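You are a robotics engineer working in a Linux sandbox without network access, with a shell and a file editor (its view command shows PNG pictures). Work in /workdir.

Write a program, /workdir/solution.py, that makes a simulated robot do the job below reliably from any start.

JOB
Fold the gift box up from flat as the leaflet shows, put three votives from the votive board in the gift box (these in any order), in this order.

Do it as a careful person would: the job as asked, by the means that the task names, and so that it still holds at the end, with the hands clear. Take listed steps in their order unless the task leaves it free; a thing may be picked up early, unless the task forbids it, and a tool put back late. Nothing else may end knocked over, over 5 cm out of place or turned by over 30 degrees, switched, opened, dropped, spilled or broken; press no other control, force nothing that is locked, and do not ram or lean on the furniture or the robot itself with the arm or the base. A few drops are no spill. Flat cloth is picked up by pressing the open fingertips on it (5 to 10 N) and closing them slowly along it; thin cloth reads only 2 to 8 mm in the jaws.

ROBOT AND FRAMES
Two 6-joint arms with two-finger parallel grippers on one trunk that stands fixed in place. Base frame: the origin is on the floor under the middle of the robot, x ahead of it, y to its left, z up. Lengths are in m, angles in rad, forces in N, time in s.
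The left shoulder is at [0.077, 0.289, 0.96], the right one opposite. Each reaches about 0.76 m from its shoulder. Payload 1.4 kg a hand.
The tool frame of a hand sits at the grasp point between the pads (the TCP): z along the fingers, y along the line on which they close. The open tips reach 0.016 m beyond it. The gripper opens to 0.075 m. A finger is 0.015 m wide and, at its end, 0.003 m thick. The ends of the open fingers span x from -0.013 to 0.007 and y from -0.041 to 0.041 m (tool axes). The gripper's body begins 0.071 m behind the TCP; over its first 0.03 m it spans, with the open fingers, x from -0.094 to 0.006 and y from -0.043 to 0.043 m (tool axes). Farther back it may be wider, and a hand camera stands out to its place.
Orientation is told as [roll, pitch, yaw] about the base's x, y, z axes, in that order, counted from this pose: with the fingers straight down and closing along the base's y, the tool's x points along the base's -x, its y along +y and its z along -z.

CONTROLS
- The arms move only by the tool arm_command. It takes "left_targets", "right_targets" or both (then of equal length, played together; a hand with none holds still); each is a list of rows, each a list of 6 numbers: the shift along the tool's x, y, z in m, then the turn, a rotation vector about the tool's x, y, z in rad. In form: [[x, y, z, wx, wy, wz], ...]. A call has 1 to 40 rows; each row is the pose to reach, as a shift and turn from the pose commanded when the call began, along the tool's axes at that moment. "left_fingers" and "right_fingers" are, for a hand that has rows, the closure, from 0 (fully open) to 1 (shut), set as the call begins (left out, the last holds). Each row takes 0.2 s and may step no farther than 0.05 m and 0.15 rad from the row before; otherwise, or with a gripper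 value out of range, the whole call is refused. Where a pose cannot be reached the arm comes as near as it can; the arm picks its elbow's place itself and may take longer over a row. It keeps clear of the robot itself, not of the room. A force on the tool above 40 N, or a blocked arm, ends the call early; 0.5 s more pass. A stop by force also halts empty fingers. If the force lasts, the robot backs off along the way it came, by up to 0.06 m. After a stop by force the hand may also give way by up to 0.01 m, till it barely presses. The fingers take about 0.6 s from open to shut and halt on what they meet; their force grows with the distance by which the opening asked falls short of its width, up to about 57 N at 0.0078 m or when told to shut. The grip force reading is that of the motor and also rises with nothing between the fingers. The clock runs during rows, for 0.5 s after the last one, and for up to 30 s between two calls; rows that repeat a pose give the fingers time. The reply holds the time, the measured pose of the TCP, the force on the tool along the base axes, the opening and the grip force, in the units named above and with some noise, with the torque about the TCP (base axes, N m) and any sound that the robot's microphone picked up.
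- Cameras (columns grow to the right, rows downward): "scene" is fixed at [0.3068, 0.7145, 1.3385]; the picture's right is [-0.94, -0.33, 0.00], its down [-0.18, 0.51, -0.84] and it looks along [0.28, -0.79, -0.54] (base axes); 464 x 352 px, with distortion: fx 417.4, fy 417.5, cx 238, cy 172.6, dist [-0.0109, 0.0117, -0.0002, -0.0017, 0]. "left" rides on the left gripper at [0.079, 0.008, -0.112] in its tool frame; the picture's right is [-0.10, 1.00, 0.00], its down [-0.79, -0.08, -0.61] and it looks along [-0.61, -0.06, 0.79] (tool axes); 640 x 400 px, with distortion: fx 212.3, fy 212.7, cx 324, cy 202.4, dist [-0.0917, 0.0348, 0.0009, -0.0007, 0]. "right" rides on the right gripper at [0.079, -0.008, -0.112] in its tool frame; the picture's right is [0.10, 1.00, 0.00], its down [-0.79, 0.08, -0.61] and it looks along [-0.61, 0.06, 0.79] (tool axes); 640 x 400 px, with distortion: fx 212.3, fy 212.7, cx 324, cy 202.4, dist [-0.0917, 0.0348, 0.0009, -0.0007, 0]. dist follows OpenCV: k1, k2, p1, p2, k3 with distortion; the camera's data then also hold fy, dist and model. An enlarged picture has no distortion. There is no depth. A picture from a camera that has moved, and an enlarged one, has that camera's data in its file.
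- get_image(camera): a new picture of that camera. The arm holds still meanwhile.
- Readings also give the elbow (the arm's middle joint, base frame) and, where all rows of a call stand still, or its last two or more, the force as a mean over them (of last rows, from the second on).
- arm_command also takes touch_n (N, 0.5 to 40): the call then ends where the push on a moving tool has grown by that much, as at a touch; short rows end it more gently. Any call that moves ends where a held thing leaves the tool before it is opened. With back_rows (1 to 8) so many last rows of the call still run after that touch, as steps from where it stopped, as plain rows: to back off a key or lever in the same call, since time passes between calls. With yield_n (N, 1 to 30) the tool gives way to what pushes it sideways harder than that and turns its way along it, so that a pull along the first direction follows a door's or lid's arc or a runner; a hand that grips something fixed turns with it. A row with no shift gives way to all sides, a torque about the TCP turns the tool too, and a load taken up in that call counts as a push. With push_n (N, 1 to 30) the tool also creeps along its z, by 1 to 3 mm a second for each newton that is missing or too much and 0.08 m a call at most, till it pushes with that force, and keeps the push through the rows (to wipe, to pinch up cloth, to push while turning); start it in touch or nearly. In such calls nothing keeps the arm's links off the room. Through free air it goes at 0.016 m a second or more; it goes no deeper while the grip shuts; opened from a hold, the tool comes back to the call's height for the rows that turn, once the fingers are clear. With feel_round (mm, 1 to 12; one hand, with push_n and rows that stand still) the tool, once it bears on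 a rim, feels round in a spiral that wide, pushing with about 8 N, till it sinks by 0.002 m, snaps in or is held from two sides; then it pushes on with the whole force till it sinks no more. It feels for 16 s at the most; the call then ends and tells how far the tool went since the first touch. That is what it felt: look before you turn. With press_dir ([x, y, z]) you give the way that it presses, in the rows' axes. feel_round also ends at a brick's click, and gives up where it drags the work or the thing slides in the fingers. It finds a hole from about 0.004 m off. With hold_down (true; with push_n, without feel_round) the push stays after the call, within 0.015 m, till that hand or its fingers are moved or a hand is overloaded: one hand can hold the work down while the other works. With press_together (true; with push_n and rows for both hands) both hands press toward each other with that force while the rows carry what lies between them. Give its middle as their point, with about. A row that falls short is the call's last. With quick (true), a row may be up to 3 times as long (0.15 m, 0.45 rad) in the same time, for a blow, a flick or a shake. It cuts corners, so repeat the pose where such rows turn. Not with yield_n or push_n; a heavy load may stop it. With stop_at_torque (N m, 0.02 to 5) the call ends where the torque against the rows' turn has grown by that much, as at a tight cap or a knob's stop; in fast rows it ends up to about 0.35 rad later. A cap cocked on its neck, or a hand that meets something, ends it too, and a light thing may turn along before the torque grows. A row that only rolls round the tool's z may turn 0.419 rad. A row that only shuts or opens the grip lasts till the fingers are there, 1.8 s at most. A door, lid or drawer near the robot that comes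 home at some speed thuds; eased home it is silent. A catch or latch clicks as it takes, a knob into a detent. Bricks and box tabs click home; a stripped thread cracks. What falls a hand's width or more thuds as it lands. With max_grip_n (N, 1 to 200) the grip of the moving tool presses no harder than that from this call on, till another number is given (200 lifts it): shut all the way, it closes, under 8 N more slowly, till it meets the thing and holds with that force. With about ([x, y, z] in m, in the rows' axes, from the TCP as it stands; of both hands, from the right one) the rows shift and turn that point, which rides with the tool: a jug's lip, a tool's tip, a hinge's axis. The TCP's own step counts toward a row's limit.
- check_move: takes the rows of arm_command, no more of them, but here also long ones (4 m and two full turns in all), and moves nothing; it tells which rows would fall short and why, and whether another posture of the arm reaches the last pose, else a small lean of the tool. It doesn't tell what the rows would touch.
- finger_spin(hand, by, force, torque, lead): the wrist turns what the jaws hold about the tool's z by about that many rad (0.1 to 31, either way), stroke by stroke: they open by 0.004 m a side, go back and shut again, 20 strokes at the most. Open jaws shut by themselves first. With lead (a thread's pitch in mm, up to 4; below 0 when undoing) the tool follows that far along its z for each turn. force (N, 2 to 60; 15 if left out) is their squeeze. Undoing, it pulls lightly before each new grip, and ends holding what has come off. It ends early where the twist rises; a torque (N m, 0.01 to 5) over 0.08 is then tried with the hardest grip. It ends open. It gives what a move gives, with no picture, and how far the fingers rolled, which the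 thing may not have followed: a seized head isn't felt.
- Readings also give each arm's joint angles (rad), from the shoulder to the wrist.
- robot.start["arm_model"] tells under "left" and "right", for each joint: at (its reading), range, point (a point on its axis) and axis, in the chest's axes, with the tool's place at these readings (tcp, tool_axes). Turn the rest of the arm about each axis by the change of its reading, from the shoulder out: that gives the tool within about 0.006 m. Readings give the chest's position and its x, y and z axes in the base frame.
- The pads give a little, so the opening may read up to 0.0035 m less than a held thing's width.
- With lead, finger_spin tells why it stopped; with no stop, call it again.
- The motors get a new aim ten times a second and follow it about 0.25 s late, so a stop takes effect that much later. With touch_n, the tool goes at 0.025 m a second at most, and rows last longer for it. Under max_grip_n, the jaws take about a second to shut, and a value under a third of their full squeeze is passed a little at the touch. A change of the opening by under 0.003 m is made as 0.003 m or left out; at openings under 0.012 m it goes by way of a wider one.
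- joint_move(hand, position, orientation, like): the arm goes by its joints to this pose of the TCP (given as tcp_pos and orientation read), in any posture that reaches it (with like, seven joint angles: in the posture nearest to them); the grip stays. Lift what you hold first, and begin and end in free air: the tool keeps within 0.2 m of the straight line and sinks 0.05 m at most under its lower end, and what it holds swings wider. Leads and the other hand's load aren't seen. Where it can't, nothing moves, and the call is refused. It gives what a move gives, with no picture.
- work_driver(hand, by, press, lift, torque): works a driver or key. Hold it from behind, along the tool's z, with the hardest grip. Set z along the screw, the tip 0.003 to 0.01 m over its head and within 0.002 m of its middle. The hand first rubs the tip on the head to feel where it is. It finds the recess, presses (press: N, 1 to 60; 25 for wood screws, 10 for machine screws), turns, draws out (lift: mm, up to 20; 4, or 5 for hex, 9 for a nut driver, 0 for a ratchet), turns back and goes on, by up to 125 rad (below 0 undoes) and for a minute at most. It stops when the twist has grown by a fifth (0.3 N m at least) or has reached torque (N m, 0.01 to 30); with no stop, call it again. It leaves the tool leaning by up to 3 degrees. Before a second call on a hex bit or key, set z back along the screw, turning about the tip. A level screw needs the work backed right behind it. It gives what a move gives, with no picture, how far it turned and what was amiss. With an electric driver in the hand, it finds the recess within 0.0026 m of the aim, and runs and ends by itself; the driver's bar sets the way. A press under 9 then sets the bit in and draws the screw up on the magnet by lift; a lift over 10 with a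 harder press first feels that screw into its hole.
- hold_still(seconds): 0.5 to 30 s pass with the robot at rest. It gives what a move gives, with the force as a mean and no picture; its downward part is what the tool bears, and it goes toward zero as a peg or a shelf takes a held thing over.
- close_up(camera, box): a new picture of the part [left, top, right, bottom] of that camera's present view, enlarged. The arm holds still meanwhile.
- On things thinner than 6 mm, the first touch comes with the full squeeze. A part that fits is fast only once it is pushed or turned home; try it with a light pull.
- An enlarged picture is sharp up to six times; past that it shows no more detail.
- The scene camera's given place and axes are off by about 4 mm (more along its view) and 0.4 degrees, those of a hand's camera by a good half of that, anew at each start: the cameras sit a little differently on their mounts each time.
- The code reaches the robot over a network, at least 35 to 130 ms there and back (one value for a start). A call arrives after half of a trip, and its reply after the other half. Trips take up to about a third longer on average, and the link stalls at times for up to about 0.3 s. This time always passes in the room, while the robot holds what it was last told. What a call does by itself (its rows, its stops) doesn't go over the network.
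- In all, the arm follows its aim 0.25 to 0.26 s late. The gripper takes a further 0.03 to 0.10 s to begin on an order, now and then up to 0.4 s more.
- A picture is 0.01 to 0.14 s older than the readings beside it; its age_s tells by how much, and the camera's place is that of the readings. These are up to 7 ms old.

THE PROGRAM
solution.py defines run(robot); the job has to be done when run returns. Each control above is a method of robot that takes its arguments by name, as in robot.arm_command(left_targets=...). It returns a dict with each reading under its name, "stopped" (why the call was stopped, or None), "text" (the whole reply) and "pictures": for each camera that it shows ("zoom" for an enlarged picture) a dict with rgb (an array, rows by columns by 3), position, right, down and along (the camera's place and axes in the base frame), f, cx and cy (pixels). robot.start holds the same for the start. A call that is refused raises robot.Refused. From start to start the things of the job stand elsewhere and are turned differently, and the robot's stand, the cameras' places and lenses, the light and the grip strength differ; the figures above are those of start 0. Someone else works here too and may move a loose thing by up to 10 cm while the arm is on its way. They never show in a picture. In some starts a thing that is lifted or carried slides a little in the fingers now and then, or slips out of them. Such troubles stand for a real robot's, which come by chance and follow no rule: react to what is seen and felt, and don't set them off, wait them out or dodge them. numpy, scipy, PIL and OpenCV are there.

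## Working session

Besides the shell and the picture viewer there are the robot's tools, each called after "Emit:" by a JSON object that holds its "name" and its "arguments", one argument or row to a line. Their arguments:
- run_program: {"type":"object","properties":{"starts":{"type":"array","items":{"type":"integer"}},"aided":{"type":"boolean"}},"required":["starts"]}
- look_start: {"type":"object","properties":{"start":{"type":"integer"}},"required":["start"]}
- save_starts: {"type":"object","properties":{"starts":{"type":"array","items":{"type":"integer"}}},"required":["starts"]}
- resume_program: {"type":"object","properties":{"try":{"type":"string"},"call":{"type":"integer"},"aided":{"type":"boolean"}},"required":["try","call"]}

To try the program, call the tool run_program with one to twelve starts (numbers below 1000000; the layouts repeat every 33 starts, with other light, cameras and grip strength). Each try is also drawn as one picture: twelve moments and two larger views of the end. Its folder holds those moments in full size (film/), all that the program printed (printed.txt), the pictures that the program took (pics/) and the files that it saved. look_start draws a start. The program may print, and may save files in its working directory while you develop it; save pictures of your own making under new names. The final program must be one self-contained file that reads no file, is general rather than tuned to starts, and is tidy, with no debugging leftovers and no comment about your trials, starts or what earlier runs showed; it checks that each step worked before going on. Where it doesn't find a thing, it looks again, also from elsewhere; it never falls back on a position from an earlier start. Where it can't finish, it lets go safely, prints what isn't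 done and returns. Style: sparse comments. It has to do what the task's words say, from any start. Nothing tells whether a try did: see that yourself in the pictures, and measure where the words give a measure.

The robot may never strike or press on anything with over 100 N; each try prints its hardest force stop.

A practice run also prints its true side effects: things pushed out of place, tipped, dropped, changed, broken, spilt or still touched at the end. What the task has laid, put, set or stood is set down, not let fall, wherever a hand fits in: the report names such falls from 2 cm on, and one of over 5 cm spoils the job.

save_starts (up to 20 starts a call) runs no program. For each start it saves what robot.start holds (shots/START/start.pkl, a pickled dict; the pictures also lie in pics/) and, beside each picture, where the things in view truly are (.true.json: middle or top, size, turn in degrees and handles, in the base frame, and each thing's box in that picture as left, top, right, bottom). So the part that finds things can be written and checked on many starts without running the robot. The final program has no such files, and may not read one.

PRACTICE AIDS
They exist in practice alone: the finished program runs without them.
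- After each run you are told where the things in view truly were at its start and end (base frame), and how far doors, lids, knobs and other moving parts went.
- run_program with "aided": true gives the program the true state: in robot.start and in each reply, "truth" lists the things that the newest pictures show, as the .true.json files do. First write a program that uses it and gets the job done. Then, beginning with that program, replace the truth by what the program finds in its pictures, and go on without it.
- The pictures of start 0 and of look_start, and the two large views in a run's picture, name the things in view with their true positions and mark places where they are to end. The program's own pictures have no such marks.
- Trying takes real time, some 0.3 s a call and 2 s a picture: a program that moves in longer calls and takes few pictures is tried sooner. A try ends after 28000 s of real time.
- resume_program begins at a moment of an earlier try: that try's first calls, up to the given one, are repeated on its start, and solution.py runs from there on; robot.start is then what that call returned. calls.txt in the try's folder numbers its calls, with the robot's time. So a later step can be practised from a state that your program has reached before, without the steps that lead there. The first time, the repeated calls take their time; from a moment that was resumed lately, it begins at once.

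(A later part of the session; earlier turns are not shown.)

```bash
cd /workdir; cat src/job1.py src/job4.py
```

```text
L, R = SIDES
WORLD = np.eye(4)
PARK = {L: (300, 420, 980), R: (300, -340, 980)}
STAND_X = 0.175
SHIFTS = np.dstack(np.mgrid[-0.08:0.16:0.005, -0.056:0.3:0.008])


def hand(frame, p, head, lean=0, tilt=0):
    """Fingertip pose at p (mm). The fingers' bulge faces head; they point that way by lean, to its left by tilt."""
    a = np.radians([head, tilt, lean])
    return frame @ pose(rot((0, 0, a[0])) @ rot((a[1], 0, 0)) @ rot((0, -a[2], 0)) @ DOWN, np.array(p) / 1000)


def by_finger(T, finger, opening):
    """The hand's pose that puts one finger's tip (1 or -1 along the tool's y) at T."""
    return T @ pose(p=(0, -finger * opening / 2000, 0))


def crease(frame, name, along=0):
    """Frame on the table under a crease: x along it, y toward the box's middle."""
    _, at, axis, _ = PANELS[name]
    return frame @ pose(np.c_[-axis, np.cross(axis, UP), UP], at * (1, 1, 0) - axis * along / 1000)


def bearing(v):
    return np.degrees(np.arctan2(v[1], v[0]))


class Bench(Rig):
    """Finds the things on the table and moves the box about between them."""
    board = None

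    def park(self, side):
        self.fly(side, hand(WORLD, PARK[side], 0))

    def framed(self, place):
        return box_frame((place[0], place[1], self.box.x[2], place[2]))

    def outline(self, place):
        x = self.box.x.copy()
        x[PLACE] = place
        frames, points = panel_frames(x)[RIM[0][::3]], RIM[1][::3]
        return (np.einsum("nij,nj->ni", frames[:, :3, :3], points) + frames[:, :3, 3])[:, :2]

    def stand(self, side, p, head, lean=0):
        """A pose in the box's frame to look from, turned and leaned as far as the arm needs."""
        arm = self.arms[side]
        for turn in (0, -15, 15, -30, 30, -50, 50):
            T = arm.eased(hand(self.box.frame, p, head + turn, lean))
            if arm.ease(T) > 0.3:
                break
        return T

    def sight(self, side, *stands):
        """Looks at the box from the first of the stands that shows it, else from above."""
        for stand in stands + (((-20, -30, 190), 90 if side == L else 150, 10), ((20, -60, 240), 120, 15)):
            T = self.stand(side, *stand)
            if self.arms[side].ease(T):
                self.fly(side, T)
                if self.look(side):
                    return
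        raise Trouble("the box is not where it was")

    def calibrate(self, side, stands):
        views = []
        for stand in stands:
            self.fly(side, self.stand(side, *stand), fingers={side: WIDE}, max_grip_n=200)
            views.append(self.view(side))
            if not self.look(side, views[-1]):
                self.sight(side)
        self.box.sight_fingers(views)

    def find_blank(self):
        box = self.box
        for stand in (None, ((330, 150, 1030), 0, 5), ((330, 0, 1030), 10, 10), ((330, 300, 1030), -10, 10)):
            if stand:
                self.fly(L, hand(WORLD, *stand))
            view, found = self.view(L), []
            for y in (0.0, 0.15, 0.3):
                for yaw in np.radians((-120, -90, -60)):
                    x = np.r_[0.46, y, 0.74, yaw, box.x[4:]]
                    found.append(box.climb(view, x, PLACE, (0.04, 0.04, 0.2), 2))
            box.x = max(found, key=lambda f: f[1])[0]
            box.x[3] = box.x[3] % np.pi - np.pi
            box.forget(PLACE, (0.03, 0.03, 0.11))
            if self.look(L, view):
                return
        raise Trouble("no flat box in sight")

    def votive_tops(self, view):
        found = view.votives(self.box.x, self.box.x[2] + 0.004 + VOTIVE_HEIGHT)
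        dev_votives(self, found)  #DEV
        return found

    def spot_votives(self, view):
        return [p[:2] for p in self.votive_tops(view)]

    def find_board(self):
        arm, shoulder = self.arms[L], self.arms[L].chain.point[0]
        aim = self.box.x[:2] - (0, 0.33) if self.board is None else self.board.mean(0)
        for swing, short in ((0, 0.17), (12, 0.12), (-12, 0.12), (0, 0.06)):
            head = bearing(aim - shoulder[:2]) + swing
            reach = min(np.linalg.norm(aim - shoulder[:2]) - short, 0.52)
            p = shoulder[:2] + reach * np.array([np.cos(np.radians(head)), np.sin(np.radians(head))])
            self.fly(L, arm.eased(hand(WORLD, np.r_[p * 1000, 1000], head, 30)))
            found = self.spot_votives(self.view(L))
            if len(found) >= 3:
                self.board = np.array(found)
                return
            aim = np.mean(found, 0) if found else aim
        if self.board is None:
            raise Trouble("three votives are not in sight")

    def survey(self):
        self.park(R)
        self.find_blank()
        self.calibrate(L, (((-40, -40, 170), 80, 15), ((-50, -50, 110), 20, 15), ((-20, -50, 90), 130, 15), ((-50, -40, 60), 40, 0)))
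        # The table is known to be there, and free, only about as far as the blank lay.
        outline = self.outline(self.box.x[PLACE])
        self.near_x, self.left_y = outline[:, 0].min(), outline[:, 1].max() + 0.012
        self.far_x = max(outline[:, 0].max() + 0.01, self.box.x[0] + 0.165)
        self.find_board()

    def find_again(self):
        self.box.forget(PLACE, (0.03, 0.03, 0.2))
        for name in CREASE:
            if name[0] in ("wall", "ear") and abs(self.box.angle("wall", name[1])) > 3:
                self.box.expect(name, self.box.angle(*name), 20 if name[0] == "ear" else 10)
        self.sight(L)
        self.park(L)

    def crowding(self, points):
        """By how much an outline comes too near the board."""
        along = np.linalg.svd(self.board - self.board.mean(0))[2]
        return np.maximum(0.074 - np.min([np.abs((points - p) @ along.T).max(-1).min(-1) for p in self.board], 0), 0)

    def cramp(self, place, support, pull):
        """A cost for each of the SHIFTS of a place: the box is to lie well on the table and clear of the board."""
        points = self.outline(place) + SHIFTS[:, :, None]
        x, y, crowding = points[..., 0], points[..., 1], self.crowding(points)
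        cramps = (self.near_x + support - place[0] - SHIFTS[..., 0], STAND_X - x.min(2), x.max(2) - self.far_x,
                  0.6 * (y.max(2) - self.left_y), crowding - 0.018, 0.5 * crowding)
        return 12 * np.maximum(cramps, 0).sum(0) + pull * np.linalg.norm(SHIFTS * (1.5, 1), axis=2)

    def near_place(self, y, yaw, support=0.075):
        place = np.array([max(self.near_x + support, 0.37), y, np.radians(yaw)])
        return place + np.r_[SHIFTS.reshape(-1, 2)[self.cramp(place, support, 1).argmin()], 0]

    def route(self, place, support):
        """The least cramped way to a place, in short steps."""
        start = self.box.x[PLACE]
        count = int(max(np.linalg.norm((place - start)[:2]) / 0.03, abs(place[2] - start[2]) / 0.11)) + 1
        line = list(np.linspace(start, place, count + 1)[1:]) + [place] * min(count - 1, 7)
        totals = [100 * np.linalg.norm(SHIFTS, axis=2)]
        for p in line[:-1]:
            totals.append(cv2.erode(totals[-1], np.ones((7, 5))) + self.cramp(p, support, 0.15))
        shift, route = np.zeros(2), [place]
        for p, total in zip(line[-2::-1], totals[:0:-1]):
            near = (np.abs(SHIFTS - shift) < (0.016, 0.017)).all(2)
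            shift = SHIFTS[near][total[near].argmin()]
            if np.abs(p + np.r_[shift, 0] - route[0]).max() > 1e-6:
                route.insert(0, p + np.r_[shift, 0])
        return route

    def room(self, T, opening, votives, frame=None):
        """How clear a hand stays of the table, of the votives and, if its frame is given, of the box."""
        points = [(x, finger * (opening / 2 + y), -h) for h, thick in ((0, 2), (15, 5), (30, 7), (45, 13), (60, 20), (85, 31))
                  for x in (5, -0.45 * h, -5 - 0.9 * h) for y in (0, thick) for finger in (-1, 1)]
        points = apply(T, np.array(points + [(81, 0, -136)]) / 1000)
        height = points[:, 2] - self.box.x[2]
        gaps = [height] + [np.maximum(np.linalg.norm(points[:, :2] - p, axis=1) - VOTIVE_RADIUS, height - VOTIVE_HEIGHT - BOARD_HEIGHT)
                           for p in votives]
        if frame is not None:
            beyond = (np.abs(apply(inv(frame), points)[:, :2]) - (0.099, 0.0565)).max(1)
            gaps.append(np.maximum(np.abs(beyond) - 0.004, height - 0.057))
        gaps = np.min(gaps, 0)
        return min(gaps[:-1].min(), gaps[-1] - 0.024)

    def is_at(self, place, slack=1.0):
        miss = self.box.x[PLACE] - place
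        return np.linalg.norm(miss[:2]) < 0.014 * slack and abs(miss[2]) < 0.09 * slack

    def drag(self, place):
        """Slides the flat blank by the fingertips."""
        arm, box = self.arms[L], self.box
        for _ in range(4):
            shift = np.r_[place[:2] - box.x[:2], 0]
            if np.linalg.norm(shift) < 0.014:
                return
            T = arm.eased(hand(box.frame, (0, 0, 2), 90))
            self.fly(L, pose(p=UP * 0.04) @ T, fingers={L: 0}, max_grip_n=10)
            self.go({L: T}, step=0.01)
            self.go({L: T}, {L: -7 * UP})
            self.go({L: pose(p=shift) @ T}, {L: 3 * unit(shift) - 7 * UP}, step=0.008); rep(self,'dragged')  #DEV
            box.x[:2] += 0.85 * (arm.tip - T)[:2, 3]
            box.forget(PLACE, (0.02, 0.02, 0.12))
            self.release(L, WIDE, 0.05)
            self.sight(L, ((-40, -40, 110), 60, 10))

    def carry(self, side, place, support=0.075):
        """Slides the box to place by a long wall, with a new hold wherever the arm's reach ends."""
        arm, box = self.arms[side], self.box
        for _ in range(7):
            if self.is_at(place):
                return
            route = self.route(place, support)
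            frames = [box.frame] + [self.framed(p) for p in route]

            def steps(hold):
                q = arm.joints_for(pose(p=UP * 0.05) @ frames[0] @ hold)
                for i, frame in enumerate(frames):
                    q = None if q is None else arm.joints_for(frame @ hold, q)
                    if q is None or q[2] < 0.62:
                        return i - 1
                return len(route)

            holds = [(s, hand(WORLD, (u, s * 57.5, 36), head, lean)) for lean in (3, 18, -15, 32) for u in (0, -55, 55)
                     for s in (-1, 1) if box.angle("wall", s) > 60 for head in (0, 180)]
            reaches = [steps(hold) for _, hold in holds]
            (s, hold), count = holds[np.argmax(reaches)], max(reaches)
            print('carry',s,hold[:3,3].round(3),hold[:3,2].round(2),count,len(route),np.round(route[count-1],3))  #DEV
            if count < 1:
                raise Trouble("the box is out of reach")
            T = box.frame @ pose(p=(0, s * 0.04 * np.cos(np.radians(box.angle("wall", s))), 0)) @ hold
            self.fly(side, pose(p=UP * 0.05) @ T, fingers={side: 34}, max_grip_n=200)
            self.go({side: T}, step=0.015)
            self.settle(side, 0.003, 2)
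            if 0.8 < self.grip(side, 20, 4) < 6:
                self.go({side: [frame @ hold for frame in frames[1:count + 1]]}, step=0.015, turn=0.08)
                self.settle(side, 0.004, 2)
                self.place_by(side, hold, route[count - 1][2])
            rep(self,'carried',side)  #DEV
            self.release(side, 34, 0.06)
            if not self.look(side):
                self.sight(side)
        if not self.is_at(place, 2):
            raise Trouble("the box does not follow the hand")

    def place_by(self, side, hold, yaw):
        """Takes the box's place from the hand that holds it."""
        T = self.arms[side].tip @ inv(hold)
        turn = (np.arctan2(T[1, 0], T[0, 0]) - yaw + np.pi) % (2 * np.pi) - np.pi
        self.box.x[PLACE] = T[0, 3], T[1, 3], yaw + turn
        self.box.forget(PLACE, (0.01, 0.01, 0.07))


class Job(Ends):
    """Puts the votives in the box with the right hand."""
    LIFT, OVER = pose(p=(0, 0, 0.075)), pose(p=(0, 0, 0.11))
    LEANS = (3, 12, 22, 30, 36, 42)
    taken_at, placed, site = None, None, None

    def reach(self, p):
        return np.linalg.norm(p - self.arms[R].chain.point[0, :2])

    def way_round(self, p, z, lean, opening, others, frame):
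        """The right hand's best pose round a votive at p, after the elbow's bend there (0 if there is none)."""
        arm, found, best = self.arms[R], [], (0.0, None)
        if self.reach(p) > 0.47 + 0.0048 * lean:
            return best
        for swing in (0, 15, -15, 30, -30, 45, -45, 60, -60, 75, -75):
            head = bearing(p - arm.chain.point[0, :2]) + swing
            T = hand(pose(p=np.r_[p, self.box.x[2] + z]), (0, 0, 0), head, lean) @ pose(p=(-0.002, 0, 0.002))
            found.append((min(self.room(T, opening, others, frame), 0.012), T))
        for room, T in sorted(found, key=lambda f: -f[0]):
            if room > 0.004 and best[0] < BEND:
                bend = arm.ease(T, self.LIFT @ T)
                best = (min(bend, BEND), T) if bend > max(best[0] + 0.04, 0.6) else best
        return best

    def free_slots(self, frame, inside):
        """Places in the box with their costs: the far ones first, and clear of the votives in it."""
        spots = np.array([(u, v, 0) for u in range(-62, 67, 2) for v in (0, 12, -12, 22, -22)])
        slots = apply(frame, spots / 1000)[:, :2]
        gaps = np.min([np.full(len(slots), 56.0)] + [1000 * np.linalg.norm(slots - p, axis=1) for p in inside], 0)
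        costs, found = spots[:, 0] + 0.8 * np.abs(spots[:, 1]) + 3 * (56 - gaps), []
        for i in np.argsort(costs):
            if gaps[i] > 50.5 and all(np.linalg.norm(slots[i] - p) > 0.007 for _, p in found):
                found.append((costs[i], slots[i]))
        return found

    def move_plan(self, p, goals, floors, others, frame, leans=LEANS):
        """The easiest way to move a votive to one of the goals: its cost, that goal and the poses that take and put it."""
        takes = [(z, lean, *self.way_round(p, floors[0] + z, lean, 68, others, frame)) for z in (0.018, 0.029) for lean in leans]
        for cost, goal in goals:
            plans = []
            for z, lean, bend, take in takes:
                other_bend, put = self.way_round(goal, floors[1] + z, lean, 58, others, frame) if bend else (0, None)
                if other_bend:
                    plans.append((cost + lean + 3000 * (z - 0.018) + 150 * (2 * BEND - bend - other_bend), goal, (take, put)))
            if plans:
                return min(plans, key=lambda plan: plan[0])
        return 300, goals[0][1] if goals else p, None

    def box_plan(self, p, outside, inside, frame, leans=LEANS):
        floor = 2 * HALF if self.in_box(p, frame) else BOARD_HEIGHT
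        goals = self.free_slots(frame, inside)[:12 + 30 * len(inside) // 2]
        return self.move_plan(p, goals, (floor, 2 * HALF), outside + inside, frame, leans)

    def nearer_plan(self, p, others):
        """For moving a far votive to an empty place on the board."""
        goals = [(0, spot) for spot in sorted(self.board, key=self.reach)
                 if self.reach(spot) < self.reach(p) - 0.04 and all(np.linalg.norm(spot - q) > 0.06 for q in others)]
        return self.move_plan(p, goals, (BOARD_HEIGHT, BOARD_HEIGHT), others, self.box.frame, (30, 42, 47, 52, 57))

    def fill_cost(self, place):
        frame, outside, inside = self.framed(place), sorted(self.board, key=self.reach), []
        cost = 2000 * self.crowding(self.outline(place))
        while outside:
            plan = self.box_plan(outside.pop(0), outside, inside, frame)
            cost, inside = cost + plan[0], inside + [plan[1]]
        return cost

    def fill_place(self):
        places = [self.near_place(y, yaw, support) for yaw, support in ((-92, 0.072), (-112, 0.1)) for y in (0.12, 0.06, 0.0, -0.06)]
        return min(places, key=self.fill_cost)

    def view_of(self, p, distance):
        """The right hand points at a place on the table from that distance and takes a picture."""
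        arm, target = self.arms[R], pose(p=np.r_[p, self.box.x[2] + 0.04])
        stands = [hand(target, (0, 0, 0), bearing(p - arm.chain.point[0, :2]), lean) @ pose(p=(0, 0, -distance)) for lean in range(5, 60, 10)]
        self.fly(R, next((T for T in stands if arm.ease(T) > BEND), stands[-1]), fingers={R: WIDE}, max_grip_n=200)
        return self.view(R)

    def local(self, p, frame):
        return apply(inv(frame), np.r_[p, 0])[:2]

    def in_box(self, p, frame):
        return (np.abs(self.local(p, frame)) < (0.085, 0.045)).all()

    def contents(self):
        self.box.forget(PLACE, (0.007, 0.007, 0.05))
        view = self.view_of(self.box.x[:2], 0.2)
        if not self.look(R, view):
            self.sight(R)
            view = self.view_of(self.box.x[:2], 0.2)
        return [p for p in self.spot_votives(view) if self.in_box(p, self.box.frame)]

    def loose_votives(self):
        """The votives outside the box, nearest first."""
        middle = self.board.mean(0)
        for p in (middle, self.box.x[:2], middle - (0.05, 0.15), middle + (0.1, 0.1), middle + (-0.12, 0.1)):
            found = [p for p in self.spot_votives(self.view_of(p, 0.22)) if not self.in_box(p, self.box.frame)]
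            if found:
                return sorted(found, key=self.reach)
        raise Trouble("a votive is not to be seen")

    def pick(self, p, take):
        """Closes the right hand on the votive at p; tells whether it was there and is held."""
        arm, floor = self.arms[R], 2 * HALF if self.in_box(p, self.box.frame) else BOARD_HEIGHT
        top = np.r_[p, self.box.x[2] + floor + VOTIVE_HEIGHT]; print('stance',np.degrees(np.arccos(-take[2,2])).round(),(take[2,3]-top[2]).round(3))  #DEV
        for back, slack in ((0.07, 0.02), (0, 0.015)):
            self.fly(R, pose(p=UP * 0.05) @ take @ pose(p=(0, 0, -back)), fingers={R: WIDE}, max_grip_n=200)
            view = self.view(R)
            seen = [q for q in self.votive_tops(view) if np.linalg.norm((q - top)[:2]) < slack]
            if not seen:
                return False
            eye, level = view.place(self.box.x)[0][:3, 3], top[2] + np.clip(seen[0][2] - top[2], -0.1 * back, 0.05 * back)
            found = eye + (seen[0] - eye) * (level - eye[2]) / (seen[0][2] - eye[2])
            take, top = pose(p=found - top) @ take, found
        self.go({R: take}, step=0.012, fingers={R: 68})
        self.settle(R, 0.002, 3); rep(self,'round',R)  #DEV
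        if arm.tip[2, 3] < take[2, 3] + 0.008 and 40 < self.grip(R, 25, 48) < 50:
            self.taken_at = take; rep(self,'gripped',R)  #DEV
            return True
        self.release(R, 68, 0.06)
        return False

    def set_down(self, T):
        """Lowers the held votive to T and lets go; tells whether it was still held there."""
        arm = self.arms[R]
        for rise, step in ((self.LIFT[2, 3], 0.02), (0.012, 0.015), (0.003, 0.004)):
            if arm.opening > 40:
                self.go({R: pose(p=UP * rise) @ T}, step=step)
                self.settle(R, 0.002, 3); rep(self,'moved',R)  #DEV
        held = arm.opening > 40
        if held:
            self.go({R: T}, {R: -2 * UP}, step=0.002); rep(self,'put',R)  #DEV
        self.taken_at = None
        self.release(R, 58, 0.06)
        return held

    def transfer(self, p, take, put):
        """Carries a votive over; it goes back to where it stood if the box has been moved meanwhile."""
        arm, box, before = self.arms[R], self.box, self.box.frame
        into_box, spot = self.in_box(put[:2, 3], before), self.local(put[:2, 3], before)
        if not self.pick(p, take):
            return
        self.placed = [q for q in self.placed if np.linalg.norm(self.local(p, before) - q) > 0.024]
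        arrived = not self.go({R: [arm.eased(self.OVER @ T) for T in (self.taken_at, put)]}, step=0.016)["stopped"]
        print('  SAG',((self.arms[R].tip-self.OVER@put)[:3,3]*1e3).round(),[round(t['centre'][2]-.023-.796,3) for t in getattr(self,'truth',[]) if t['name']=='votive' and t['centre'][2]>.79])  #DEV
        if arrived and into_box:
            box.forget(PLACE, (0.006, 0.006, 0.04))
            arrived = self.look(R) and np.linalg.norm((box.frame - before)[:3, 3]) < 0.025
            put = box.frame @ inv(before) @ put
        if not (arrived and arm.ease(put, self.LIFT @ put)):
            self.set_down(self.taken_at)
        elif self.set_down(put) and into_box:
            self.placed.append(spot)

    def look_over(self, put, inside):
        """Places the box and the votives in it anew, with the arm much as it will be in setting one down."""
        self.fly(R, self.LIFT @ put @ pose(p=(0, 0, -0.02)))
        view = self.view(R)
        self.box.forget(PLACE, (0.006, 0.006, 0.02))
        seen = self.spot_votives(view) if self.look(R, view) else []
        return [next((s for s in seen if np.linalg.norm(s - q) < 0.02), q) for q in inside]

    def move_in(self, p, outside, inside):
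        poses = self.box_plan(p, outside, inside, self.box.frame)[2]
        if poses:
            inside = self.look_over(poses[1], inside)
            poses = self.box_plan(p, outside, inside, self.box.frame)[2]
        poses = poses or self.nearer_plan(p, outside + inside)[2] or self.box_plan(p, outside, inside, self.box.frame, (47, 52))[2]
        if poses:
            self.transfer(p, *poses)
        return bool(poses)

    def make_room(self, inside):
        """Moves one of the votives in the box farther along it."""
        frame = self.box.frame
        for p in inside:
            others = [q for q in inside if q is not p]
            _, goal, poses = self.box_plan(p, [], others, frame)
            if poses and self.local(goal, frame)[0] < self.local(p, frame)[0] - 0.008:
                return self.move_in(p, [], others)
        return False

    def fill(self):
        if self.placed is None:
            self.find_board()
            self.park(L)
            self.site = self.fill_place()
            self.carry(R, self.site, 0.06)
            self.placed = []
        self.calibrate(R, (((70, -50, 190), 140, 20), ((90, -20, 110), 165, 45), ((30, -50, 105), 120, 35), ((-10, 0, 100), 175, 15)))
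        self.put_votives_in()

    def put_votives_in(self):
        box = self.box
        for _ in range(12):
            inside = self.contents(); state(self,'fill')  #DEV
            # One that slipped and fell in is taken up again and set down in its place.
            fallen = [p for p in inside if all(np.linalg.norm(self.local(p, box.frame) - q) > 0.024 for q in self.placed)]
            if fallen and len(inside) > len(self.placed):
                if not self.move_in(fallen[0], [], [p for p in inside if p is not fallen[0]]):
                    self.placed.append(self.local(fallen[0], box.frame))
            elif len(inside) >= 3:
                return
            elif not self.is_at(self.site, 3):
                self.carry(R, self.site, 0.06)
            else:
                loose = self.loose_votives()
                if not any(self.move_in(p, [q for q in loose if q is not p], inside) for p in loose) and not self.make_room(inside):
                    raise Trouble("a votive is out of reach")
        raise Trouble("the votives are not all in the box")

    def let_go(self):
        """Sets down what is held and takes both hands away."""
        for side in SIDES:
            arm = self.arms[side]
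            try:
                if side == R and self.taken_at is not None:
                    self.set_down(self.taken_at)
                elif arm.tip[2, 3] < self.box.x[2] + 0.12:
                    self.release(side, min(arm.opening + 20, WIDE), 0.09)
                self.park(side)
            except (Trouble, self.robot.Refused) as why:
                print(f"The {side} hand could not be taken away: {why}")


def work(job):
    steps = [("finding the flat box and the votives", job.survey),
             ("raising the front wall", lambda: job.raise_wall(-1)),
             ("raising the back wall", lambda: job.raise_wall(1)),
             ("closing the first end", lambda: job.close_end(1)),
             ("closing the second end", lambda: job.close_end(2)),
             ("putting the votives in", job.fill)]
    for i, (name, step) in enumerate(steps):
        for attempt in range(3):
            try:
                if attempt and i:
                    job.find_again()
                step()
                break
            except (Trouble, job.robot.Refused) as why:
                print(f"Trouble in {name}: {why}")
                import traceback;print(traceback.format_exc()[-700:]);state(job,'trouble')  #DEV
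                if attempt >= RETRIES[0]: return job.let_go()  #DEV
                job.let_go()
        else:
            print("Not done: " + ", ".join(name for name, _ in steps[i:]))
            return
    job.let_go()
    print("The box is folded and holds three votives.")


def run(robot):
    work(Job(robot))
```

```bash
cd /workdir; cat src/arm.py; cat src/base.py; cat /tmp/b.py; cat offl.py
```

```text
class Trouble(Exception):
    pass


FRICTION = np.radians([0.27, 0.9, 0.68, 0.7, 0.8, 0.65])
STIFFNESS = np.array([80.0, 80.0, 80.0, 10.0, 10.0, 10.0])
MOST_SHIFT, MOST_TURN = 0.132, 0.45
TIP = np.array([0.0, 0.0, 0.016])
WIDE = 75.0
# With its elbow straighter than this, an arm sways.
BEND = 0.85
UP = np.array([0.0, 0.0, 1.0])


class Arm:
    """One arm. Poses are those of the fingertips' middle, corrected for the joints' offsets."""

    def __init__(self, side, start):
        self.side = side
        self.chain = Chain(start["arm_model"][side], np.array(start["chest position"]))
        self.offset = np.zeros(6)
        self.note(start)
        self.rest()
        self.way = np.zeros(6)
        self.camera = inv(self.read) @ Cam(start["pictures"][side]).T

    def note(self, r):
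        s = self.side
        self.read = pose(rpy(*r[s + "_orientation"]), r[s + "_tcp_pos"])
        self.q = self.chain.solve(self.read, np.array(r[s + "_joint angles"])[self.chain.keep], (-0.1, -0.1))[0]
        self.force = np.array(r[s + "_wrist_force"])
        self.opening = r[s + "_opening"] * 1000

    def rest(self):
        self.sent, self.aim, self.goal = self.read.copy(), self.q.copy(), self.q.copy()
        self.seated = False

    def tip_at(self, q):
        return self.chain.forward(q + self.offset)[0] @ pose(p=TIP)

    @property
    def tip(self):
        return self.tip_at(self.q)

    def joints_for(self, T, q=None):
        """Joints for a fingertip pose, sought from q or from an easy posture; None where it is out of reach."""
        if q is None:
            d = T[:3, 3] - self.chain.point[0]
            q = np.array([-np.arctan2(d[1], d[0]), 0.6, 1.6, 1.0, np.pi / 2, 0])
        q, miss = self.chain.solve(T @ pose(p=-TIP), q + self.offset, np.maximum([self.offset, -self.offset], 0) + 0.05)
        return q - self.offset if miss < 0.001 else None

    def ease(self, *poses):
        """The least bend of the elbow over the poses; 0 if one is out of reach."""
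        q, least = None, np.pi
        for T in poses:
            q = self.joints_for(T, q)
            if q is None:
                return 0.0
            least = min(least, q[2])
        return least

    def eased(self, T, bend=BEND):
        """T, leaned away from the shoulder just enough to be reached with a bent elbow."""
        axis = np.cross(unit((T[:3, 3] - self.chain.point[0]) * (1, 1, 0)), UP)
        leaned = [pose(rot(axis * a) @ T[:3, :3], T[:3, 3]) for a in np.radians(np.arange(0, 45, 3))]
        return next((T for T in leaned if self.ease(T) > bend), leaned[-1])

    def give(self, q, force):
        """How far the joints yield to the force, and which share of that the arm takes without stopping."""
        T, axes, points = self.chain.forward(q + self.offset)
        at = TIP + (force[3:] if len(force) > 3 else 0)
        give = np.cross(axes, apply(T, at) - points) @ force[:3] / STIFFNESS
        lead = give + FRICTION * self.way
        shift, turn = np.linalg.norm(lead @ np.cross(axes, T[:3, 3] - points)), np.linalg.norm(lead @ axes)
        return give, min(MOST_SHIFT / (shift + 1e-6), MOST_TURN / (turn + 1e-6))

    def strength(self, T, force):
        q = self.joints_for(T)
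        return 0.0 if q is None or q[2] < 0.5 else self.give(q, force)[1]

    def lead(self, q, force):
        """How far the aim has to lie beyond q to overcome friction and exert the force."""
        give, share = self.give(q, force)
        return give * min(share, 1) + FRICTION * self.way

    def follow(self, track, force):
        aims, mark = [], self.goal
        for q in track:
            moved = np.abs(q - mark) > 0.002
            self.way, mark = np.where(moved, np.sign(q - mark), self.way), np.where(moved, q, mark)
            aims.append(np.clip(q + self.lead(q, force), *(self.chain.range + (0.01, -0.01)).T))
        self.goal = track[-1]
        return aims

    def plan(self, path, force, step, turn):
        """Joint aims for rows through the poses of path; force is what the tip is to exert."""
        A, track = self.tip_at(self.goal), [self.goal]
        for B in path:
            n = int(np.ceil(max(np.linalg.norm(B[:3, 3] - A[:3, 3]) / step,
                                np.linalg.norm(rotvec(A[:3, :3].T @ B[:3, :3])) / turn, 1e-6)))
            for i in range(n):
                T = between(A, B, (i + 1) / n)
                q = self.joints_for(T, track[-1])
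                track.append(self.joints_for(self.eased(T, 0.2), track[-1]) if q is None else q)
                if track[-1] is None:
                    raise Trouble(f"a place is out of the {self.side} arm's reach")
            A = B
        return self.follow(track[1:], force)

    def flight(self, T):
        """Joint aims for a low arc through free air."""
        T = T if self.ease(T) > 0.3 else self.eased(T, 0.45)
        end = self.joints_for(T)
        if end is None:
            raise Trouble(f"a place is out of the {self.side} arm's reach")
        start, track = self.tip_at(self.goal)[:3, 3], []
        way = T[:3, 3] - start
        rise = min(0.2 * np.linalg.norm(way[:2]), 0.04)
        for s in np.linspace(0, 1, int(np.abs((end - self.goal) * (3, 3, 3, 1, 1, 1)).max() / 0.14) + 2)[1:]:
            q = self.goal + s * (end - self.goal)
            straight = self.joints_for(pose(self.tip_at(q)[:3, :3], start + s * way + UP * rise * np.sin(np.pi * s)), q)
            track.append(q if straight is None else straight)
        return self.follow(track, np.zeros(3))


class Rig:
    def __init__(self, robot):
        self.robot = robot
        self.arms = {s: Arm(s, robot.start) for s in SIDES}
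        self.box = Belief()
        self.clicks = 0
        self.note(robot.start)

    def note(self, r):
        if "left_tcp_pos" in r:
            self.last = r
            for a in self.arms.values():
                a.note(r)
        self.clicks += sum(line.count("click") for line in r.get("text", "").splitlines() if line.startswith("heard"))
        if 'truth' in r: self.truth = r['truth']  #DEV
        return r

    def send(self, aims, hold=0, fingers={}, **options):
        n = max(len(a) for a in aims.values())
        rows = {}
        for s, a in aims.items():
            arm = self.arms[s]
            rows[s] = [arm.sent] + [arm.chain.forward(q)[0] for q in a + a[-1:] * (n - len(a))]
            arm.aim = a[-1]
            dev_bend(s, a, arm)  #DEV
        fine = {s: [] for s in aims}
        for i in range(n):
            d = [inv(rows[s][i]) @ rows[s][i + 1] for s in aims]
            k = int(max(max(np.linalg.norm(T[:3, 3]) / 0.048, np.linalg.norm(rotvec(T[:3, :3])) / 0.147) for T in d)) + 1
            for s in aims:
                fine[s] += [between(rows[s][i], rows[s][i + 1], (j + 1) / k) for j in range(k)]
        for s in aims:
            fine[s] += fine[s][-1:] * hold
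        for k in range(0, len(fine[s]), 40):
            args = dict(options, **{s + "_fingers": float(np.clip(1 - v / WIDE, 0, 1)) for s, v in fingers.items()})
            for s in aims:
                rel = [inv(self.arms[s].sent) @ T for T in fine[s][k:k + 40]]
                args[s + "_targets"] = [np.r_[T[:3, 3], rotvec(T[:3, :3])].tolist() for T in rel]
            r = self.note(self.robot.arm_command(**args))
            for s in aims:
                self.arms[s].sent = fine[s][k:k + 40][-1]
            for line in r['text'].split('\n'):  #DEV
                if not line.startswith(('left_','right_','time','chest','stops so')) and 'joints allow' not in line: print('  TEXT',line[:300])  #DEV
            for metres, radians in re.findall(r"short by ([\d.]+) m and ([\d.]+) rad", r["text"]):
                for s in aims:
                    self.arms[s].seated = False
                if float(metres) > 0.015 or float(radians) > 0.12:
                    raise Trouble("an arm fell short of its aim")
            if r["stopped"]:
                for arm in self.arms.values():
                    arm.rest()
                break
        return r

    def go(self, paths, force={}, step=0.04, turn=0.12, hold=0, **kw):
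        aims = {s: self.arms[s].plan(p if isinstance(p, list) else [p], np.array(force.get(s, (0, 0, 0)), float), step, turn)
                for s, p in paths.items()}
        return self.send(aims, hold, **kw)

    def seat(self, side):
        """In free air: tells the robot the pose that the rows count from, which a stop leaves uncertain."""
        arm, r = self.arms[side], self.last
        arm.rest()
        self.note(self.robot.joint_move(hand=side, position=r[side + "_tcp_pos"], orientation=r[side + "_orientation"],
                                        like=r[side + "_joint angles"]))
        arm.seated = True

    def fly(self, side, T, **options):
        if not self.arms[side].seated:
            self.seat(side)
        return self.send({side: self.arms[side].flight(T)}, 1, **options)

    def settle(self, side, tol=0.0015, tries=4):
        a = self.arms[side]
        want = a.tip_at(a.goal)
        for _ in range(tries):
            if np.linalg.norm(a.tip[:3, 3] - want[:3, 3]) < tol:
                return True
            e = a.goal - a.q
            move = np.abs(e) > np.radians([0.1, 0.12, 0.12, 0.25, 0.25, 0.5])
            same = np.sign(e) == a.way
            aim = np.where(move, np.where(same, a.aim + 0.8 * e, a.q + 0.8 * e + 0.9 * FRICTION * np.sign(e)), a.aim)
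            a.way = np.where(move, np.sign(e), a.way)
            self.send({side: [aim]}, 1)
        return False

    def grip(self, side, newtons, below):
        """Shuts the jaws where they are and waits until they stop."""
        arm = self.arms[side]
        for _ in range(4):
            before = arm.opening
            self.send({side: [arm.aim]}, 4, {side: 0}, max_grip_n=newtons)
            if arm.opening < below or arm.opening > before - 0.5:
                break
        return arm.opening

    def release(self, side, opening, rise):
        """Eases off, opens the jaws and lifts the hand."""
        arm = self.arms[side]
        self.go({side: arm.tip})
        self.send({side: [arm.aim]}, 2, {side: opening}, max_grip_n=200)
        self.go({side: arm.eased(pose(p=UP * rise) @ arm.tip_at(arm.goal), 0.4)}, step=0.02)

    def view(self, side):
        """A picture taken once the arm has come to rest."""
        arm = self.arms[side]
        self.send({side: [arm.aim]}, 5)
        return View(Cam(self.note(self.robot.get_image(camera=side))["pictures"][side]), arm)

    def look(self, side, view=None):
        """Updates the belief from a picture; tells whether the box was recognised in it."""
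        view, box = view or self.view(side), self.box
        box.x[PLAY] = 0
        box.forget(PLAY, 0.003)
        before = box.cov.copy()
        for most_stray in (0.07, 0.11):
            x, cov, count = box.fit(view); dev_look(self, view, x, count)  #DEV
            if count >= 30 and view.stray(x) < (most_stray if count >= 100 else 0.07):
                break
            box.forget(PLACE, (0.06, 0.06, 0.3))
        else:
            box.cov = before
            return False
        box.x, box.cov = x, cov
        for s, arm in self.arms.items():
            arm.offset = x[OFFSET[s]] + x[PLAY] * (s == side)
        return True
import re

import numpy as np
import cv2
from scipy.spatial.transform import Rotation as Rot

DOWN = np.diag([-1.0, 1.0, -1.0])
SIDES = ("left", "right")


def unit(v):
    v = np.asarray(v, float)
    return v / np.linalg.norm(v)


def pose(R=np.eye(3), p=(0, 0, 0)):
    T = np.eye(4)
    T[:3, :3] = R
    T[:3, 3] = p
    return T


def inv(T):
    return pose(T[:3, :3].T, -T[:3, :3].T @ T[:3, 3])


def rot(v):
    return cv2.Rodrigues(np.asarray(v, float).reshape(3, 1))[0]


def rotvec(R):
    return Rot.from_matrix(R).as_rotvec()


def apply(T, pts):
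    return np.asarray(pts, float) @ T[:3, :3].T + T[:3, 3]


def rpy(r, p, y):
    return Rot.from_euler("xyz", [r, p, y]).as_matrix() @ DOWN


def between(A, B, s):
    R = A[:3, :3] @ rot(s * rotvec(A[:3, :3].T @ B[:3, :3]))
    return pose(R, A[:3, 3] + s * (B[:3, 3] - A[:3, 3]))


class Cam:
    def __init__(self, pic):
        self.rgb = np.ascontiguousarray(pic["rgb"])
        R = np.array([pic["right"], pic["down"], pic["along"]], float).T
        u, _, vt = np.linalg.svd(R)
        self.T = pose(u @ vt, pic["position"])
        self.f = np.array([pic["f"], pic.get("fy", pic["f"])])
        self.c = np.array([pic["cx"], pic["cy"]])
        self.dist = np.array(pic.get("dist", np.zeros(5)), float)
        self.h, self.w = self.rgb.shape[:2]

    def pixels(self, q):
        z = np.maximum(q[..., 2], 1e-4)
        x, y = q[..., 0] / z, q[..., 1] / z
        k1, k2, p1, p2, k3 = self.dist
        r2 = np.minimum(x * x + y * y, 6.0)
        g = 1 + r2 * (k1 + r2 * (k2 + r2 * k3))
        xd = x * g + 2 * p1 * x * y + p2 * (r2 + 2 * x * x)
        yd = y * g + p1 * (r2 + 2 * y * y) + 2 * p2 * x * y
        return np.stack([xd, yd], -1) * self.f + self.c

    def project(self, pts, T=None):
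        return self.pixels(apply(inv(self.T if T is None else T), pts))

    def rays(self, px):
        K = np.array([[self.f[0], 0, self.c[0]], [0, self.f[1], self.c[1]], [0, 0, 1]])
        px = np.asarray(px, float).reshape(-1, 1, 2)
        stop = (cv2.TERM_CRITERIA_COUNT, 30, 0)
        n = cv2.undistortPointsIter(px, K, self.dist, None, None, stop).reshape(-1, 2)
        return np.c_[n, np.ones(len(n))]

    def on_level(self, px, z, T=None):
        T = self.T if T is None else T
        d = self.rays(px) @ T[:3, :3].T
        return T[:3, 3] + d * ((z - T[2, 3]) / d[:, 2])[:, None]


class Chain:
    """Forward and inverse kinematics of one arm from the given joint model."""

    def __init__(self, model, chest):
        keep = [i for i, a in enumerate(model["axis"]) if np.linalg.norm(a) > 0.5]
        self.keep = keep
        self.at = np.array(model["at"])[keep]
        self.range = np.array(model["range"])[keep]
        self.axis = np.array([unit(model["axis"][i]) for i in keep])
        self.point = np.array(model["point"])[keep] + chest
        u, _, vt = np.linalg.svd(np.array(model["tool_axes"]).T)
        self.tool = pose(u @ vt, np.array(model["tcp"]) + chest)

    def forward(self, q):
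        T = np.eye(4)
        axes, points = [], []
        for a, p, d in zip(self.axis, self.point, q - self.at):
            axes.append(T[:3, :3] @ a)
            points.append(apply(T, p))
            R = rot(a * d)
            T = T @ pose(R, p - R @ p)
        return T @ self.tool, np.array(axes), np.array(points)

    def solve(self, goal, q, margins, weight=0.05):
        """Nearest joints to q for the pose, and the miss; at a limit the turn gives way first."""
        low, high = self.range[:, 0] + margins[0], self.range[:, 1] - margins[1]
        q = np.clip(q, low, high)
        for _ in range(40):
            T, axes, points = self.forward(q)
            e = np.r_[goal[:3, 3] - T[:3, 3], weight * rotvec(goal[:3, :3] @ T[:3, :3].T)]
            J = np.c_[np.cross(axes, T[:3, 3] - points), weight * axes].T
            for _ in range(2):
                dq = np.linalg.solve(J.T @ J + (1e-6 + 0.02 * e @ e + 0.002 * np.linalg.norm(e)) * np.eye(6), J.T @ e)
                J = J * ~((q <= low) & (dq < 0) | (q >= high) & (dq > 0))
            if np.linalg.norm(e) < 2e-5 or np.abs(dq).max() < 1e-4:
                break
            q = np.clip(q + dq / max(1, np.abs(dq).max() / 0.4), low, high)
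        return q, np.linalg.norm(e)
exec(open('/workdir/offl.py').read())
S={'cam':((81,9,-120),24),'m+':((-70,30,-57),43),'m-':((-70,-30,-57),43),'w':((-46,0,-135),39),'f+':((-7,48,-54),24),'f-':((-7,-48,-54),24)}
for run,ck in (('110_start320','held_1'),('110_start320','held_2'),('110_start329','held_1'),('110_start329','held_2')):
    g=load(run,ck);a=g.arms[L]
    print(run,ck,g.box.x[PLACE].round(3),'off',np.degrees(a.offset).round(1),'near_x',round(g.near_x,3),round(g.left_y,3),'place',g.end_place().round(3))
    for spot in ((-36,85,18),(-36,14,18),(0,),):
        T0=g.ear_pose(g.box.frame,-1,*spot);T=a.eased(T0,0.55);q=a.joints_for(T)
        F,ax,pts=a.chain.forward(q)
        print('  ',spot,'q',np.degrees(q).round(),' '.join(f'{k}:{(apply(F,np.array(p)/1e3)*1e3-(r,0,r)).round().astype(int)}' for k,(p,r) in S.items() if k[0] in 'mw'),'J',(pts[3:5]*1e3).round().astype(int).tolist())
import os,sys,time
os.makedirs('/tmp/o',exist_ok=True);os.chdir('/tmp/o')
exec(''.join(open(f'/workdir/src/{f}.py').read() for f in('base','box','arm','job1','job2','job3','job4','dev')))
print=builtins.print
def load(run,name):
    class Rb: Refused=ValueError
    r=Rb();r.start=pickle.load(open(f'/workdir/runs/{run}/ck_{name}.pkl','rb'))['start']
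    return begin(r,run,name)
```

```bash
cd /workdir; cat src/e1.py; cat src/dev.py; grep -l "meet the robot" runs/*/printed.txt | tail -20; grep -h "meet the robot" runs/110_start320/printed.txt | cut -c1-400 | head; ls old | head -80
```

```text
import time
def run(robot):
    g=begin(robot,'101_start87','fill_2');a=g.arms[R]
    g.note(g.robot.get_image(camera='right'))
    def dev():
        v=[t for t in g.truth if t['name']=='votive' and t['centre'][2]>.79][0]
        return (np.array(v['centre'])-a.tip[:3,3])*1e3
    def watch(name,n=3):
        t0=g.last['time'];rows=[(0,dev(),a.tip[:3,3]*1e3,np.degrees(a.q))]
        for i in range(n):
            g.send({R:[a.aim]});rows.append((g.last['time']-t0,dev(),a.tip[:3,3]*1e3,np.degrees(a.q)))
        print(f'{name:14s}',rows[-1][3].round().astype(int),rows[-1][1].round().astype(int),' '.join(f'{t:.1f}s {(d-rows[-1][1]).round().astype(int)}/{np.linalg.norm(p-rows[-1][2]):.0f}' for t,d,p,q in rows[:-1]))
    g.seat(R)
    P={'near':(430,-10,870,70,28),'far':(640,-215,875,7,30),'mid':(520,-230,875,7,20),'vfar':(665,-215,875,7,30),'in':(380,-260,875,5,5),'side':(400,0,900,42,12),'m2':(560,-230,875,7,15),'high':(470,-270,990,3,9)}
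    for k in 'far near vfar near mid in mid m2 in side in high far high side m2 far m2'.split():
        x,y,z,h,l=P[k]
        g.fly(R,hand(WORLD,(x,y,z),h,l));watch(k)
    for k in 'in far in'.split():
        x,y,z,h,l=P[k]
        g.go({R:hand(WORLD,(x,y,z),h,l)},step=.025);watch('go '+k,4)

np.set_printoptions(suppress=True,linewidth=200)
import builtins,os,pickle,glob
_log=open('log.txt','w')
def print(*a): builtins.print(*a,file=_log,flush=True)
def tbox(g):
    b=[t for t in g.truth if t['name']=='gift box'][0]
    y=b['yaw'] if b['yaw']<0 else b['yaw']-180
    return pose(rot([0,0,np.radians(y)]),[b['centre'][0],b['centre'][1],0.74])
HIDE=set();PREC=[0]
def angles(g):
    if not hasattr(g,'truth'): return ''
    d={''.join(w[0] for w in t['name'].split()[2:]):t['now'] for t in g.truth if 'now' in t}
    b=[t for t in g.truth if t['name']=='gift box']
    return ' '.join(f'{k}={v:.{PREC[0]}f}' for k,v in sorted(d.items()) if abs(v)>0.9 and k not in HIDE)+(f" box {b[0]['centre'][0]:.3f} {b[0]['centre'][1]:.3f} {b[0]['yaw']:.0f}"+(f" t{b[0]['tilt']}" if b[0]['tilt'] else '') if b else '')
def tang(g,name):
    t=[t['now'] for t in g.truth if t['name']=='gift box '+name]
    return t[0] if t else np.nan
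def short(k): return k[0][0]+''.join('-+'[i>0] for i in k[1:])
def overlay(view,x,k=1):
    im=cv2.resize(view.cam.rgb[:,:,::-1],None,fx=k,fy=k,interpolation=cv2.INTER_CUBIC)
    fr=inv(view.place(x)[0])@panel_frames(x)
    for T,(_,_,_,o) in zip(fr,PANELS.values()):
        P=np.vstack([np.linspace(a,b,8) for a,b in zip(o,np.roll(o,-1,0))]);q=apply(T,P)
        if q[:,2].min()>.02: cv2.polylines(im,[np.round(((view.cam.pixels(q)+.5)*k-.5)*8).astype(np.int32)],True,(0,255,255),1,cv2.LINE_AA,3)
    for h in view.edges(x,3)[3]: cv2.circle(im,tuple(int(v) for v in np.round((h+.5)*k-.5)),1,(0,0,255),-1)
    return im
QUIET=[False];MUTE=set()
def dev_look(g,view,x,count):
    n=g.robot.n;cv2.imwrite(f'fit_{n:04d}'+'x'*(count<0)+'.jpg',overlay(view,x))
    sg=np.sqrt(np.diag(g.box.cov))
    if not QUIET[0]: print(f'  look#{n}',view.arm.side[0],count,f's{view.stray(x):.2f} {x[0]:.3f} {x[1]:.3f} {x[2]:.3f} {np.degrees(x[3]):.1f}',' '.join(f'{short(k)}={np.degrees(x[i]):.0f}'+(f'~{np.degrees(sg[i]):.0f}' if sg[i]>.035 else '') for k,i in CREASE.items() if abs(x[i])>.02),'| T',angles(g))
def zoom(g,p,half=60):
    cam=g.scene
    x,y=cam.project(np.array(p))
    half=half*cam.f[0]/417/np.linalg.norm(cam.T[:3,3]-p)*0.9
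    w,h=half,half*0.76
    x=np.clip(x,w,cam.w-w-1);y=np.clip(y,h,cam.h-h-1)
    g.note(g.robot.close_up(camera='scene',box=[int(x-w),int(y-h),int(x+w),int(y+h)]))
def tips(g,s,w=100):
    g.note(g.robot.close_up(camera=s,box=[320-w,int(185-w*.62),320+w,int(185+w*.62)]))
def rep(g,t,s='left'):
    a=g.arms[s];B=g.box.frame;T=inv(B)@a.tip;f=lambda k:' '.join(f'{v:.0f}' if i<1 and 0 else f'{v:.1f}' for i,v in enumerate(apply(T,(0,k*a.opening/2000,0))*1e3))
    print(f'   {t}: +[{f(1)}] -[{f(-1)}] al {np.degrees(np.arcsin(T[2,1])):.1f} w {a.opening:.1f} N {g.last[s+"_grip_force"]:.0f} F',(B[:3,:3].T@a.force).round().astype(int),angles(g))
class Counted:
    def __init__(s,robot,n=0): s._r=robot;s.n=n;s.start=robot.start;s.Refused=robot.Refused
    def __getattr__(s,k):
        f=getattr(s._r,k)
        def call(*a,**kw):
            s.n+=1;return f(*a,**kw)
        return call
KEEP=('offset','aim','sent','goal','way','seated')
def save(g,name,quiet=False):
    extra={k:v for k,v in g.__dict__.items() if not callable(v) and k not in('robot','arms','box','last','scene','truth','left','right')}
    pickle.dump(dict(start=g.robot.start,n=g.robot.n,arms={s:{k:getattr(a,k) for k in KEEP} for s,a in g.arms.items()},extra=extra,box=g.box.__dict__),open(f'ck_{name}.pkl','wb'))
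    if not quiet: print('CHECK',name,'call',g.robot.n)
def begin(robot,run=None,name=None,cls=None):
    robot=Counted(robot);cls=cls or globals().get('Job',Rig)
    if run is None:
        g=cls(robot);g.scene=Cam(robot.start['pictures']['scene']);return g
    d=pickle.load(open(glob.glob(f'/workdir/runs/{run}*/ck_{name}.pkl')[0],'rb'))
    now=robot.start;robot.start=d['start'];robot.n=d['n']
    g=cls(robot);g.note(now);g.scene=Cam(robot.start['pictures']['scene']);g.box.__dict__.update(d['box']);g.__dict__.update(d['extra'])
    for s,a in g.arms.items(): a.__dict__.update(d['arms'][s])
    return g
def tname(k):
    lr=lambda e:'left' if e<0 else 'right';fb=lambda s:'front' if s<0 else 'back'
    if k[0]=='wall': return fb(k[1])+' wall'
    if k[0]=='ear': return f'{lr(k[2])} {fb(k[1])} ear'
    return lr(k[1])+{'outer':' outer wall','top':' wall top','inner':' inner wall'}[k[0]]
FLIP=[False]
def sync(g,spread=2):
    g.note(g.robot.get_image(camera='scene'))
    for k in CREASE:
        t=tang(g,tname((k[0],)+tuple(-i for i in k[1:]) if FLIP[0] else k))
        if t==t: g.box.expect(k,t,spread)

def dev_votives(g,found):
    T=np.array([t['centre'] for t in getattr(g,'truth',[]) if t['name']=='votive']).reshape(-1,3)+(0,0,.023)
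    print('  votives',' '.join(str((p[:2]*1e3).round().astype(int))+(str(((p-T[np.linalg.norm(T-p,axis=1).argmin()])*1e3).round().astype(int)) if len(T) else '') for p in found))
COUNT={}
def state(g,name):
    COUNT[name]=COUNT.get(name,0)+1;name=f'{name}_{COUNT[name]}'
    save(g,name,True);print(f'> {name} #{g.robot.n} clicks {g.clicks}',angles(g))
RETRIES=[1]
LASTB=['']
def dev_bend(s,a,arm):
    import inspect
    m=min(q[2] for q in a)
    if m<0.76:
        f=[f.function for f in inspect.stack(0)[2:7] if f.function not in('send','go','fly','settle','push','view','look','grip','release')][:1]
        if str(f)+s!=LASTB[0]: print(f'  BEND {s[0]} {f[0]} {np.degrees(m):.0f} z {arm.tip_at(a[-1])[2,3]:.2f}')
        LASTB[0]=str(f)+s
    else: LASTB[0]=''
arm.py
base.py
dev.py
dev0.py
e1.py
e10.py
e11.py
e12.py
e13.py
e14.py
e15.py
e16.py
e17.py
e2.py
e3.py
e4.py
e5.py
e6.py
e7.py
e8.py
e9.py
final_107.py
flat.py
job_old.py
src_093
src_094
src_097
src_099
src_105
src_106
v2
```

```bash
cd /workdir; grep -rl check_move old src *.py 2>/dev/null | head; grep -l check_move runs/*/calls.txt | head
```

```text
old/v2/e22.py
old/e10.py
runs/018_start21/calls.txt
runs/043_start12/calls.txt
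```

```bash
cd /workdir; cat old/v2/e22.py; cat runs/043_start12/printed.txt | head -30 | cut -c1-500; grep -l "robot's body" runs/*/log.txt runs/*/printed.txt 2>/dev/null; grep -n "TEXT" runs/110_start320/log.txt | cut -c1-300| head -20; grep -l "short by" runs/10[789]*/* 2>/dev/null; ls runs/109_start320
```

```text
def run(robot):
    g=begin(robot,'034','front');robot=g.robot;QUIET[0]=True;HIDE.update(["fw","lfe","rfe"]);MUTE.add('moved')
    g.calibrate(L,(((-50,10,70),20,10),((-30,20,40),0,5)))
    name=('wall',1);along=40;inner=-1;lean=3;y=18;tilt=3;P=26;H=3.5;N=12
    arm,K=g.arms[L],g.crease(name,along);opening=74.5
    def at(y, z, tilt, opening): return by_finger(hand(K, (0, y, z), 90 - 90 * inner, lean, inner * tilt), inner, opening)
    def press(down, inward, share): return {L: np.r_[K[:3, 1] * inward - UP * down, 0, inner * (share - 0.5) * arm.opening / 1000, 0]}
    g.go({L:[at(y,34,tilt,opening),at(y,14,tilt,opening)]},step=0.02,fingers={L:opening},max_grip_n=200);g.look(L);K=g.crease(name,along)
    g.go({L:at(y,8,tilt,opening)});g.settle(L,0.001)
    g.go({L:at(y,-1,tilt,opening)},step=0.003);z=g.finger_in(K,inner)[2]
    g.go({L:at(y,z,tilt,opening)},press(P,2,0.85))
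    g.go({L:at(y,z,tilt,y+53)},press(P,4,0.85),fingers={L:0},max_grip_n=N,hold=4)
    y=g.finger_in(K,inner)[1]
    for r in (12,15,17,19,21,23,25,27):
        q=arm.plan([at(y,z,-r,arm.opening-.5)],press(P,H,1.15)[L],0.1,0.045)
        T=inv(arm.sent)@arm.chain.forward(q[-1])[0]
        c=robot.check_move(left_targets=[np.r_[T[:3,3],rotvec(T[:3,:3])].tolist()])
        rr=g.send({L:q});rep(g,f'r{r}')
        print('   q',np.degrees(arm.q).round(1),'tau',((arm.aim-arm.q)*STIFFNESS).round(1),'|',c['text'][:150].replace('\n',' '),'|',[l for l in rr['text'].split('\n') if 'allow' in l])
        g.note(robot.close_up(camera=L,box=[330,120,430,200]))
        if arm.opening<50 or rr['stopped']: break
runs/013_start23/log.txt
runs/017_start21/log.txt
runs/018_start21/log.txt
runs/047_start12/log.txt
runs/097_start56/log.txt
runs/110_start320/log.txt
171:  TEXT left hand out of reach, approached as far as the arm can: row 5 (row 5: the arm would meet the robot's body; short by 0.014 m and 0.0 rad)
215:  TEXT heard: click, click
235:  TEXT left hand out of reach, approached as far as the arm can: row 4 (row 4: the arm would meet the robot's body; short by 0.004 m and 0.0 rad)
258:  TEXT left hand out of reach, approached as far as the arm can: row 4 (row 4: the arm would meet the robot's body; short by 0.006 m and 0.0 rad)
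281:  TEXT left hand out of reach, approached as far as the arm can: row 4 (row 4: the arm would meet the robot's body; short by 0.005 m and 0.0 rad)
327:  TEXT left hand out of reach, approached as far as the arm can: row 5 (row 5: the arm would meet the robot's body; short by 0.008 m and 0.0 rad)
370:  TEXT heard: click, click
412:  TEXT stopped in row 6 (right hand): the held thing left the tool; the commanded pose is now the measured one
runs/107_start297/solution.py
runs/107_start300/solution.py
runs/107_start303/solution.py
runs/107_start306/solution.py
runs/107_start309/solution.py
runs/107_start312/solution.py
runs/107_start315/solution.py
runs/107_start318/solution.py
runs/107_start321/solution.py
runs/107_start324/solution.py
runs/107_start327/solution.py
runs/108_start298/solution.py
runs/108_start301/solution.py
runs/108_start304/solution.py
runs/108_start307/solution.py
runs/108_start310/solution.py
runs/108_start313/solution.py
runs/108_start316/solution.py
runs/108_start319/solution.py
runs/108_start322/solution.py
runs/108_start325/solution.py
runs/108_start328/solution.py
runs/109_start299/solution.py
runs/109_start302/solution.py
runs/109_start305/solution.py
runs/109_start308/solution.py
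runs/109_start311/solution.py
runs/109_start314/solution.py
runs/109_start317/solution.py
runs/109_start320/solution.py
runs/109_start323/solution.py
runs/109_start326/solution.py
runs/109_start329/solution.py
calls.txt
film
film.png
pics
printed.txt
solution.py
```

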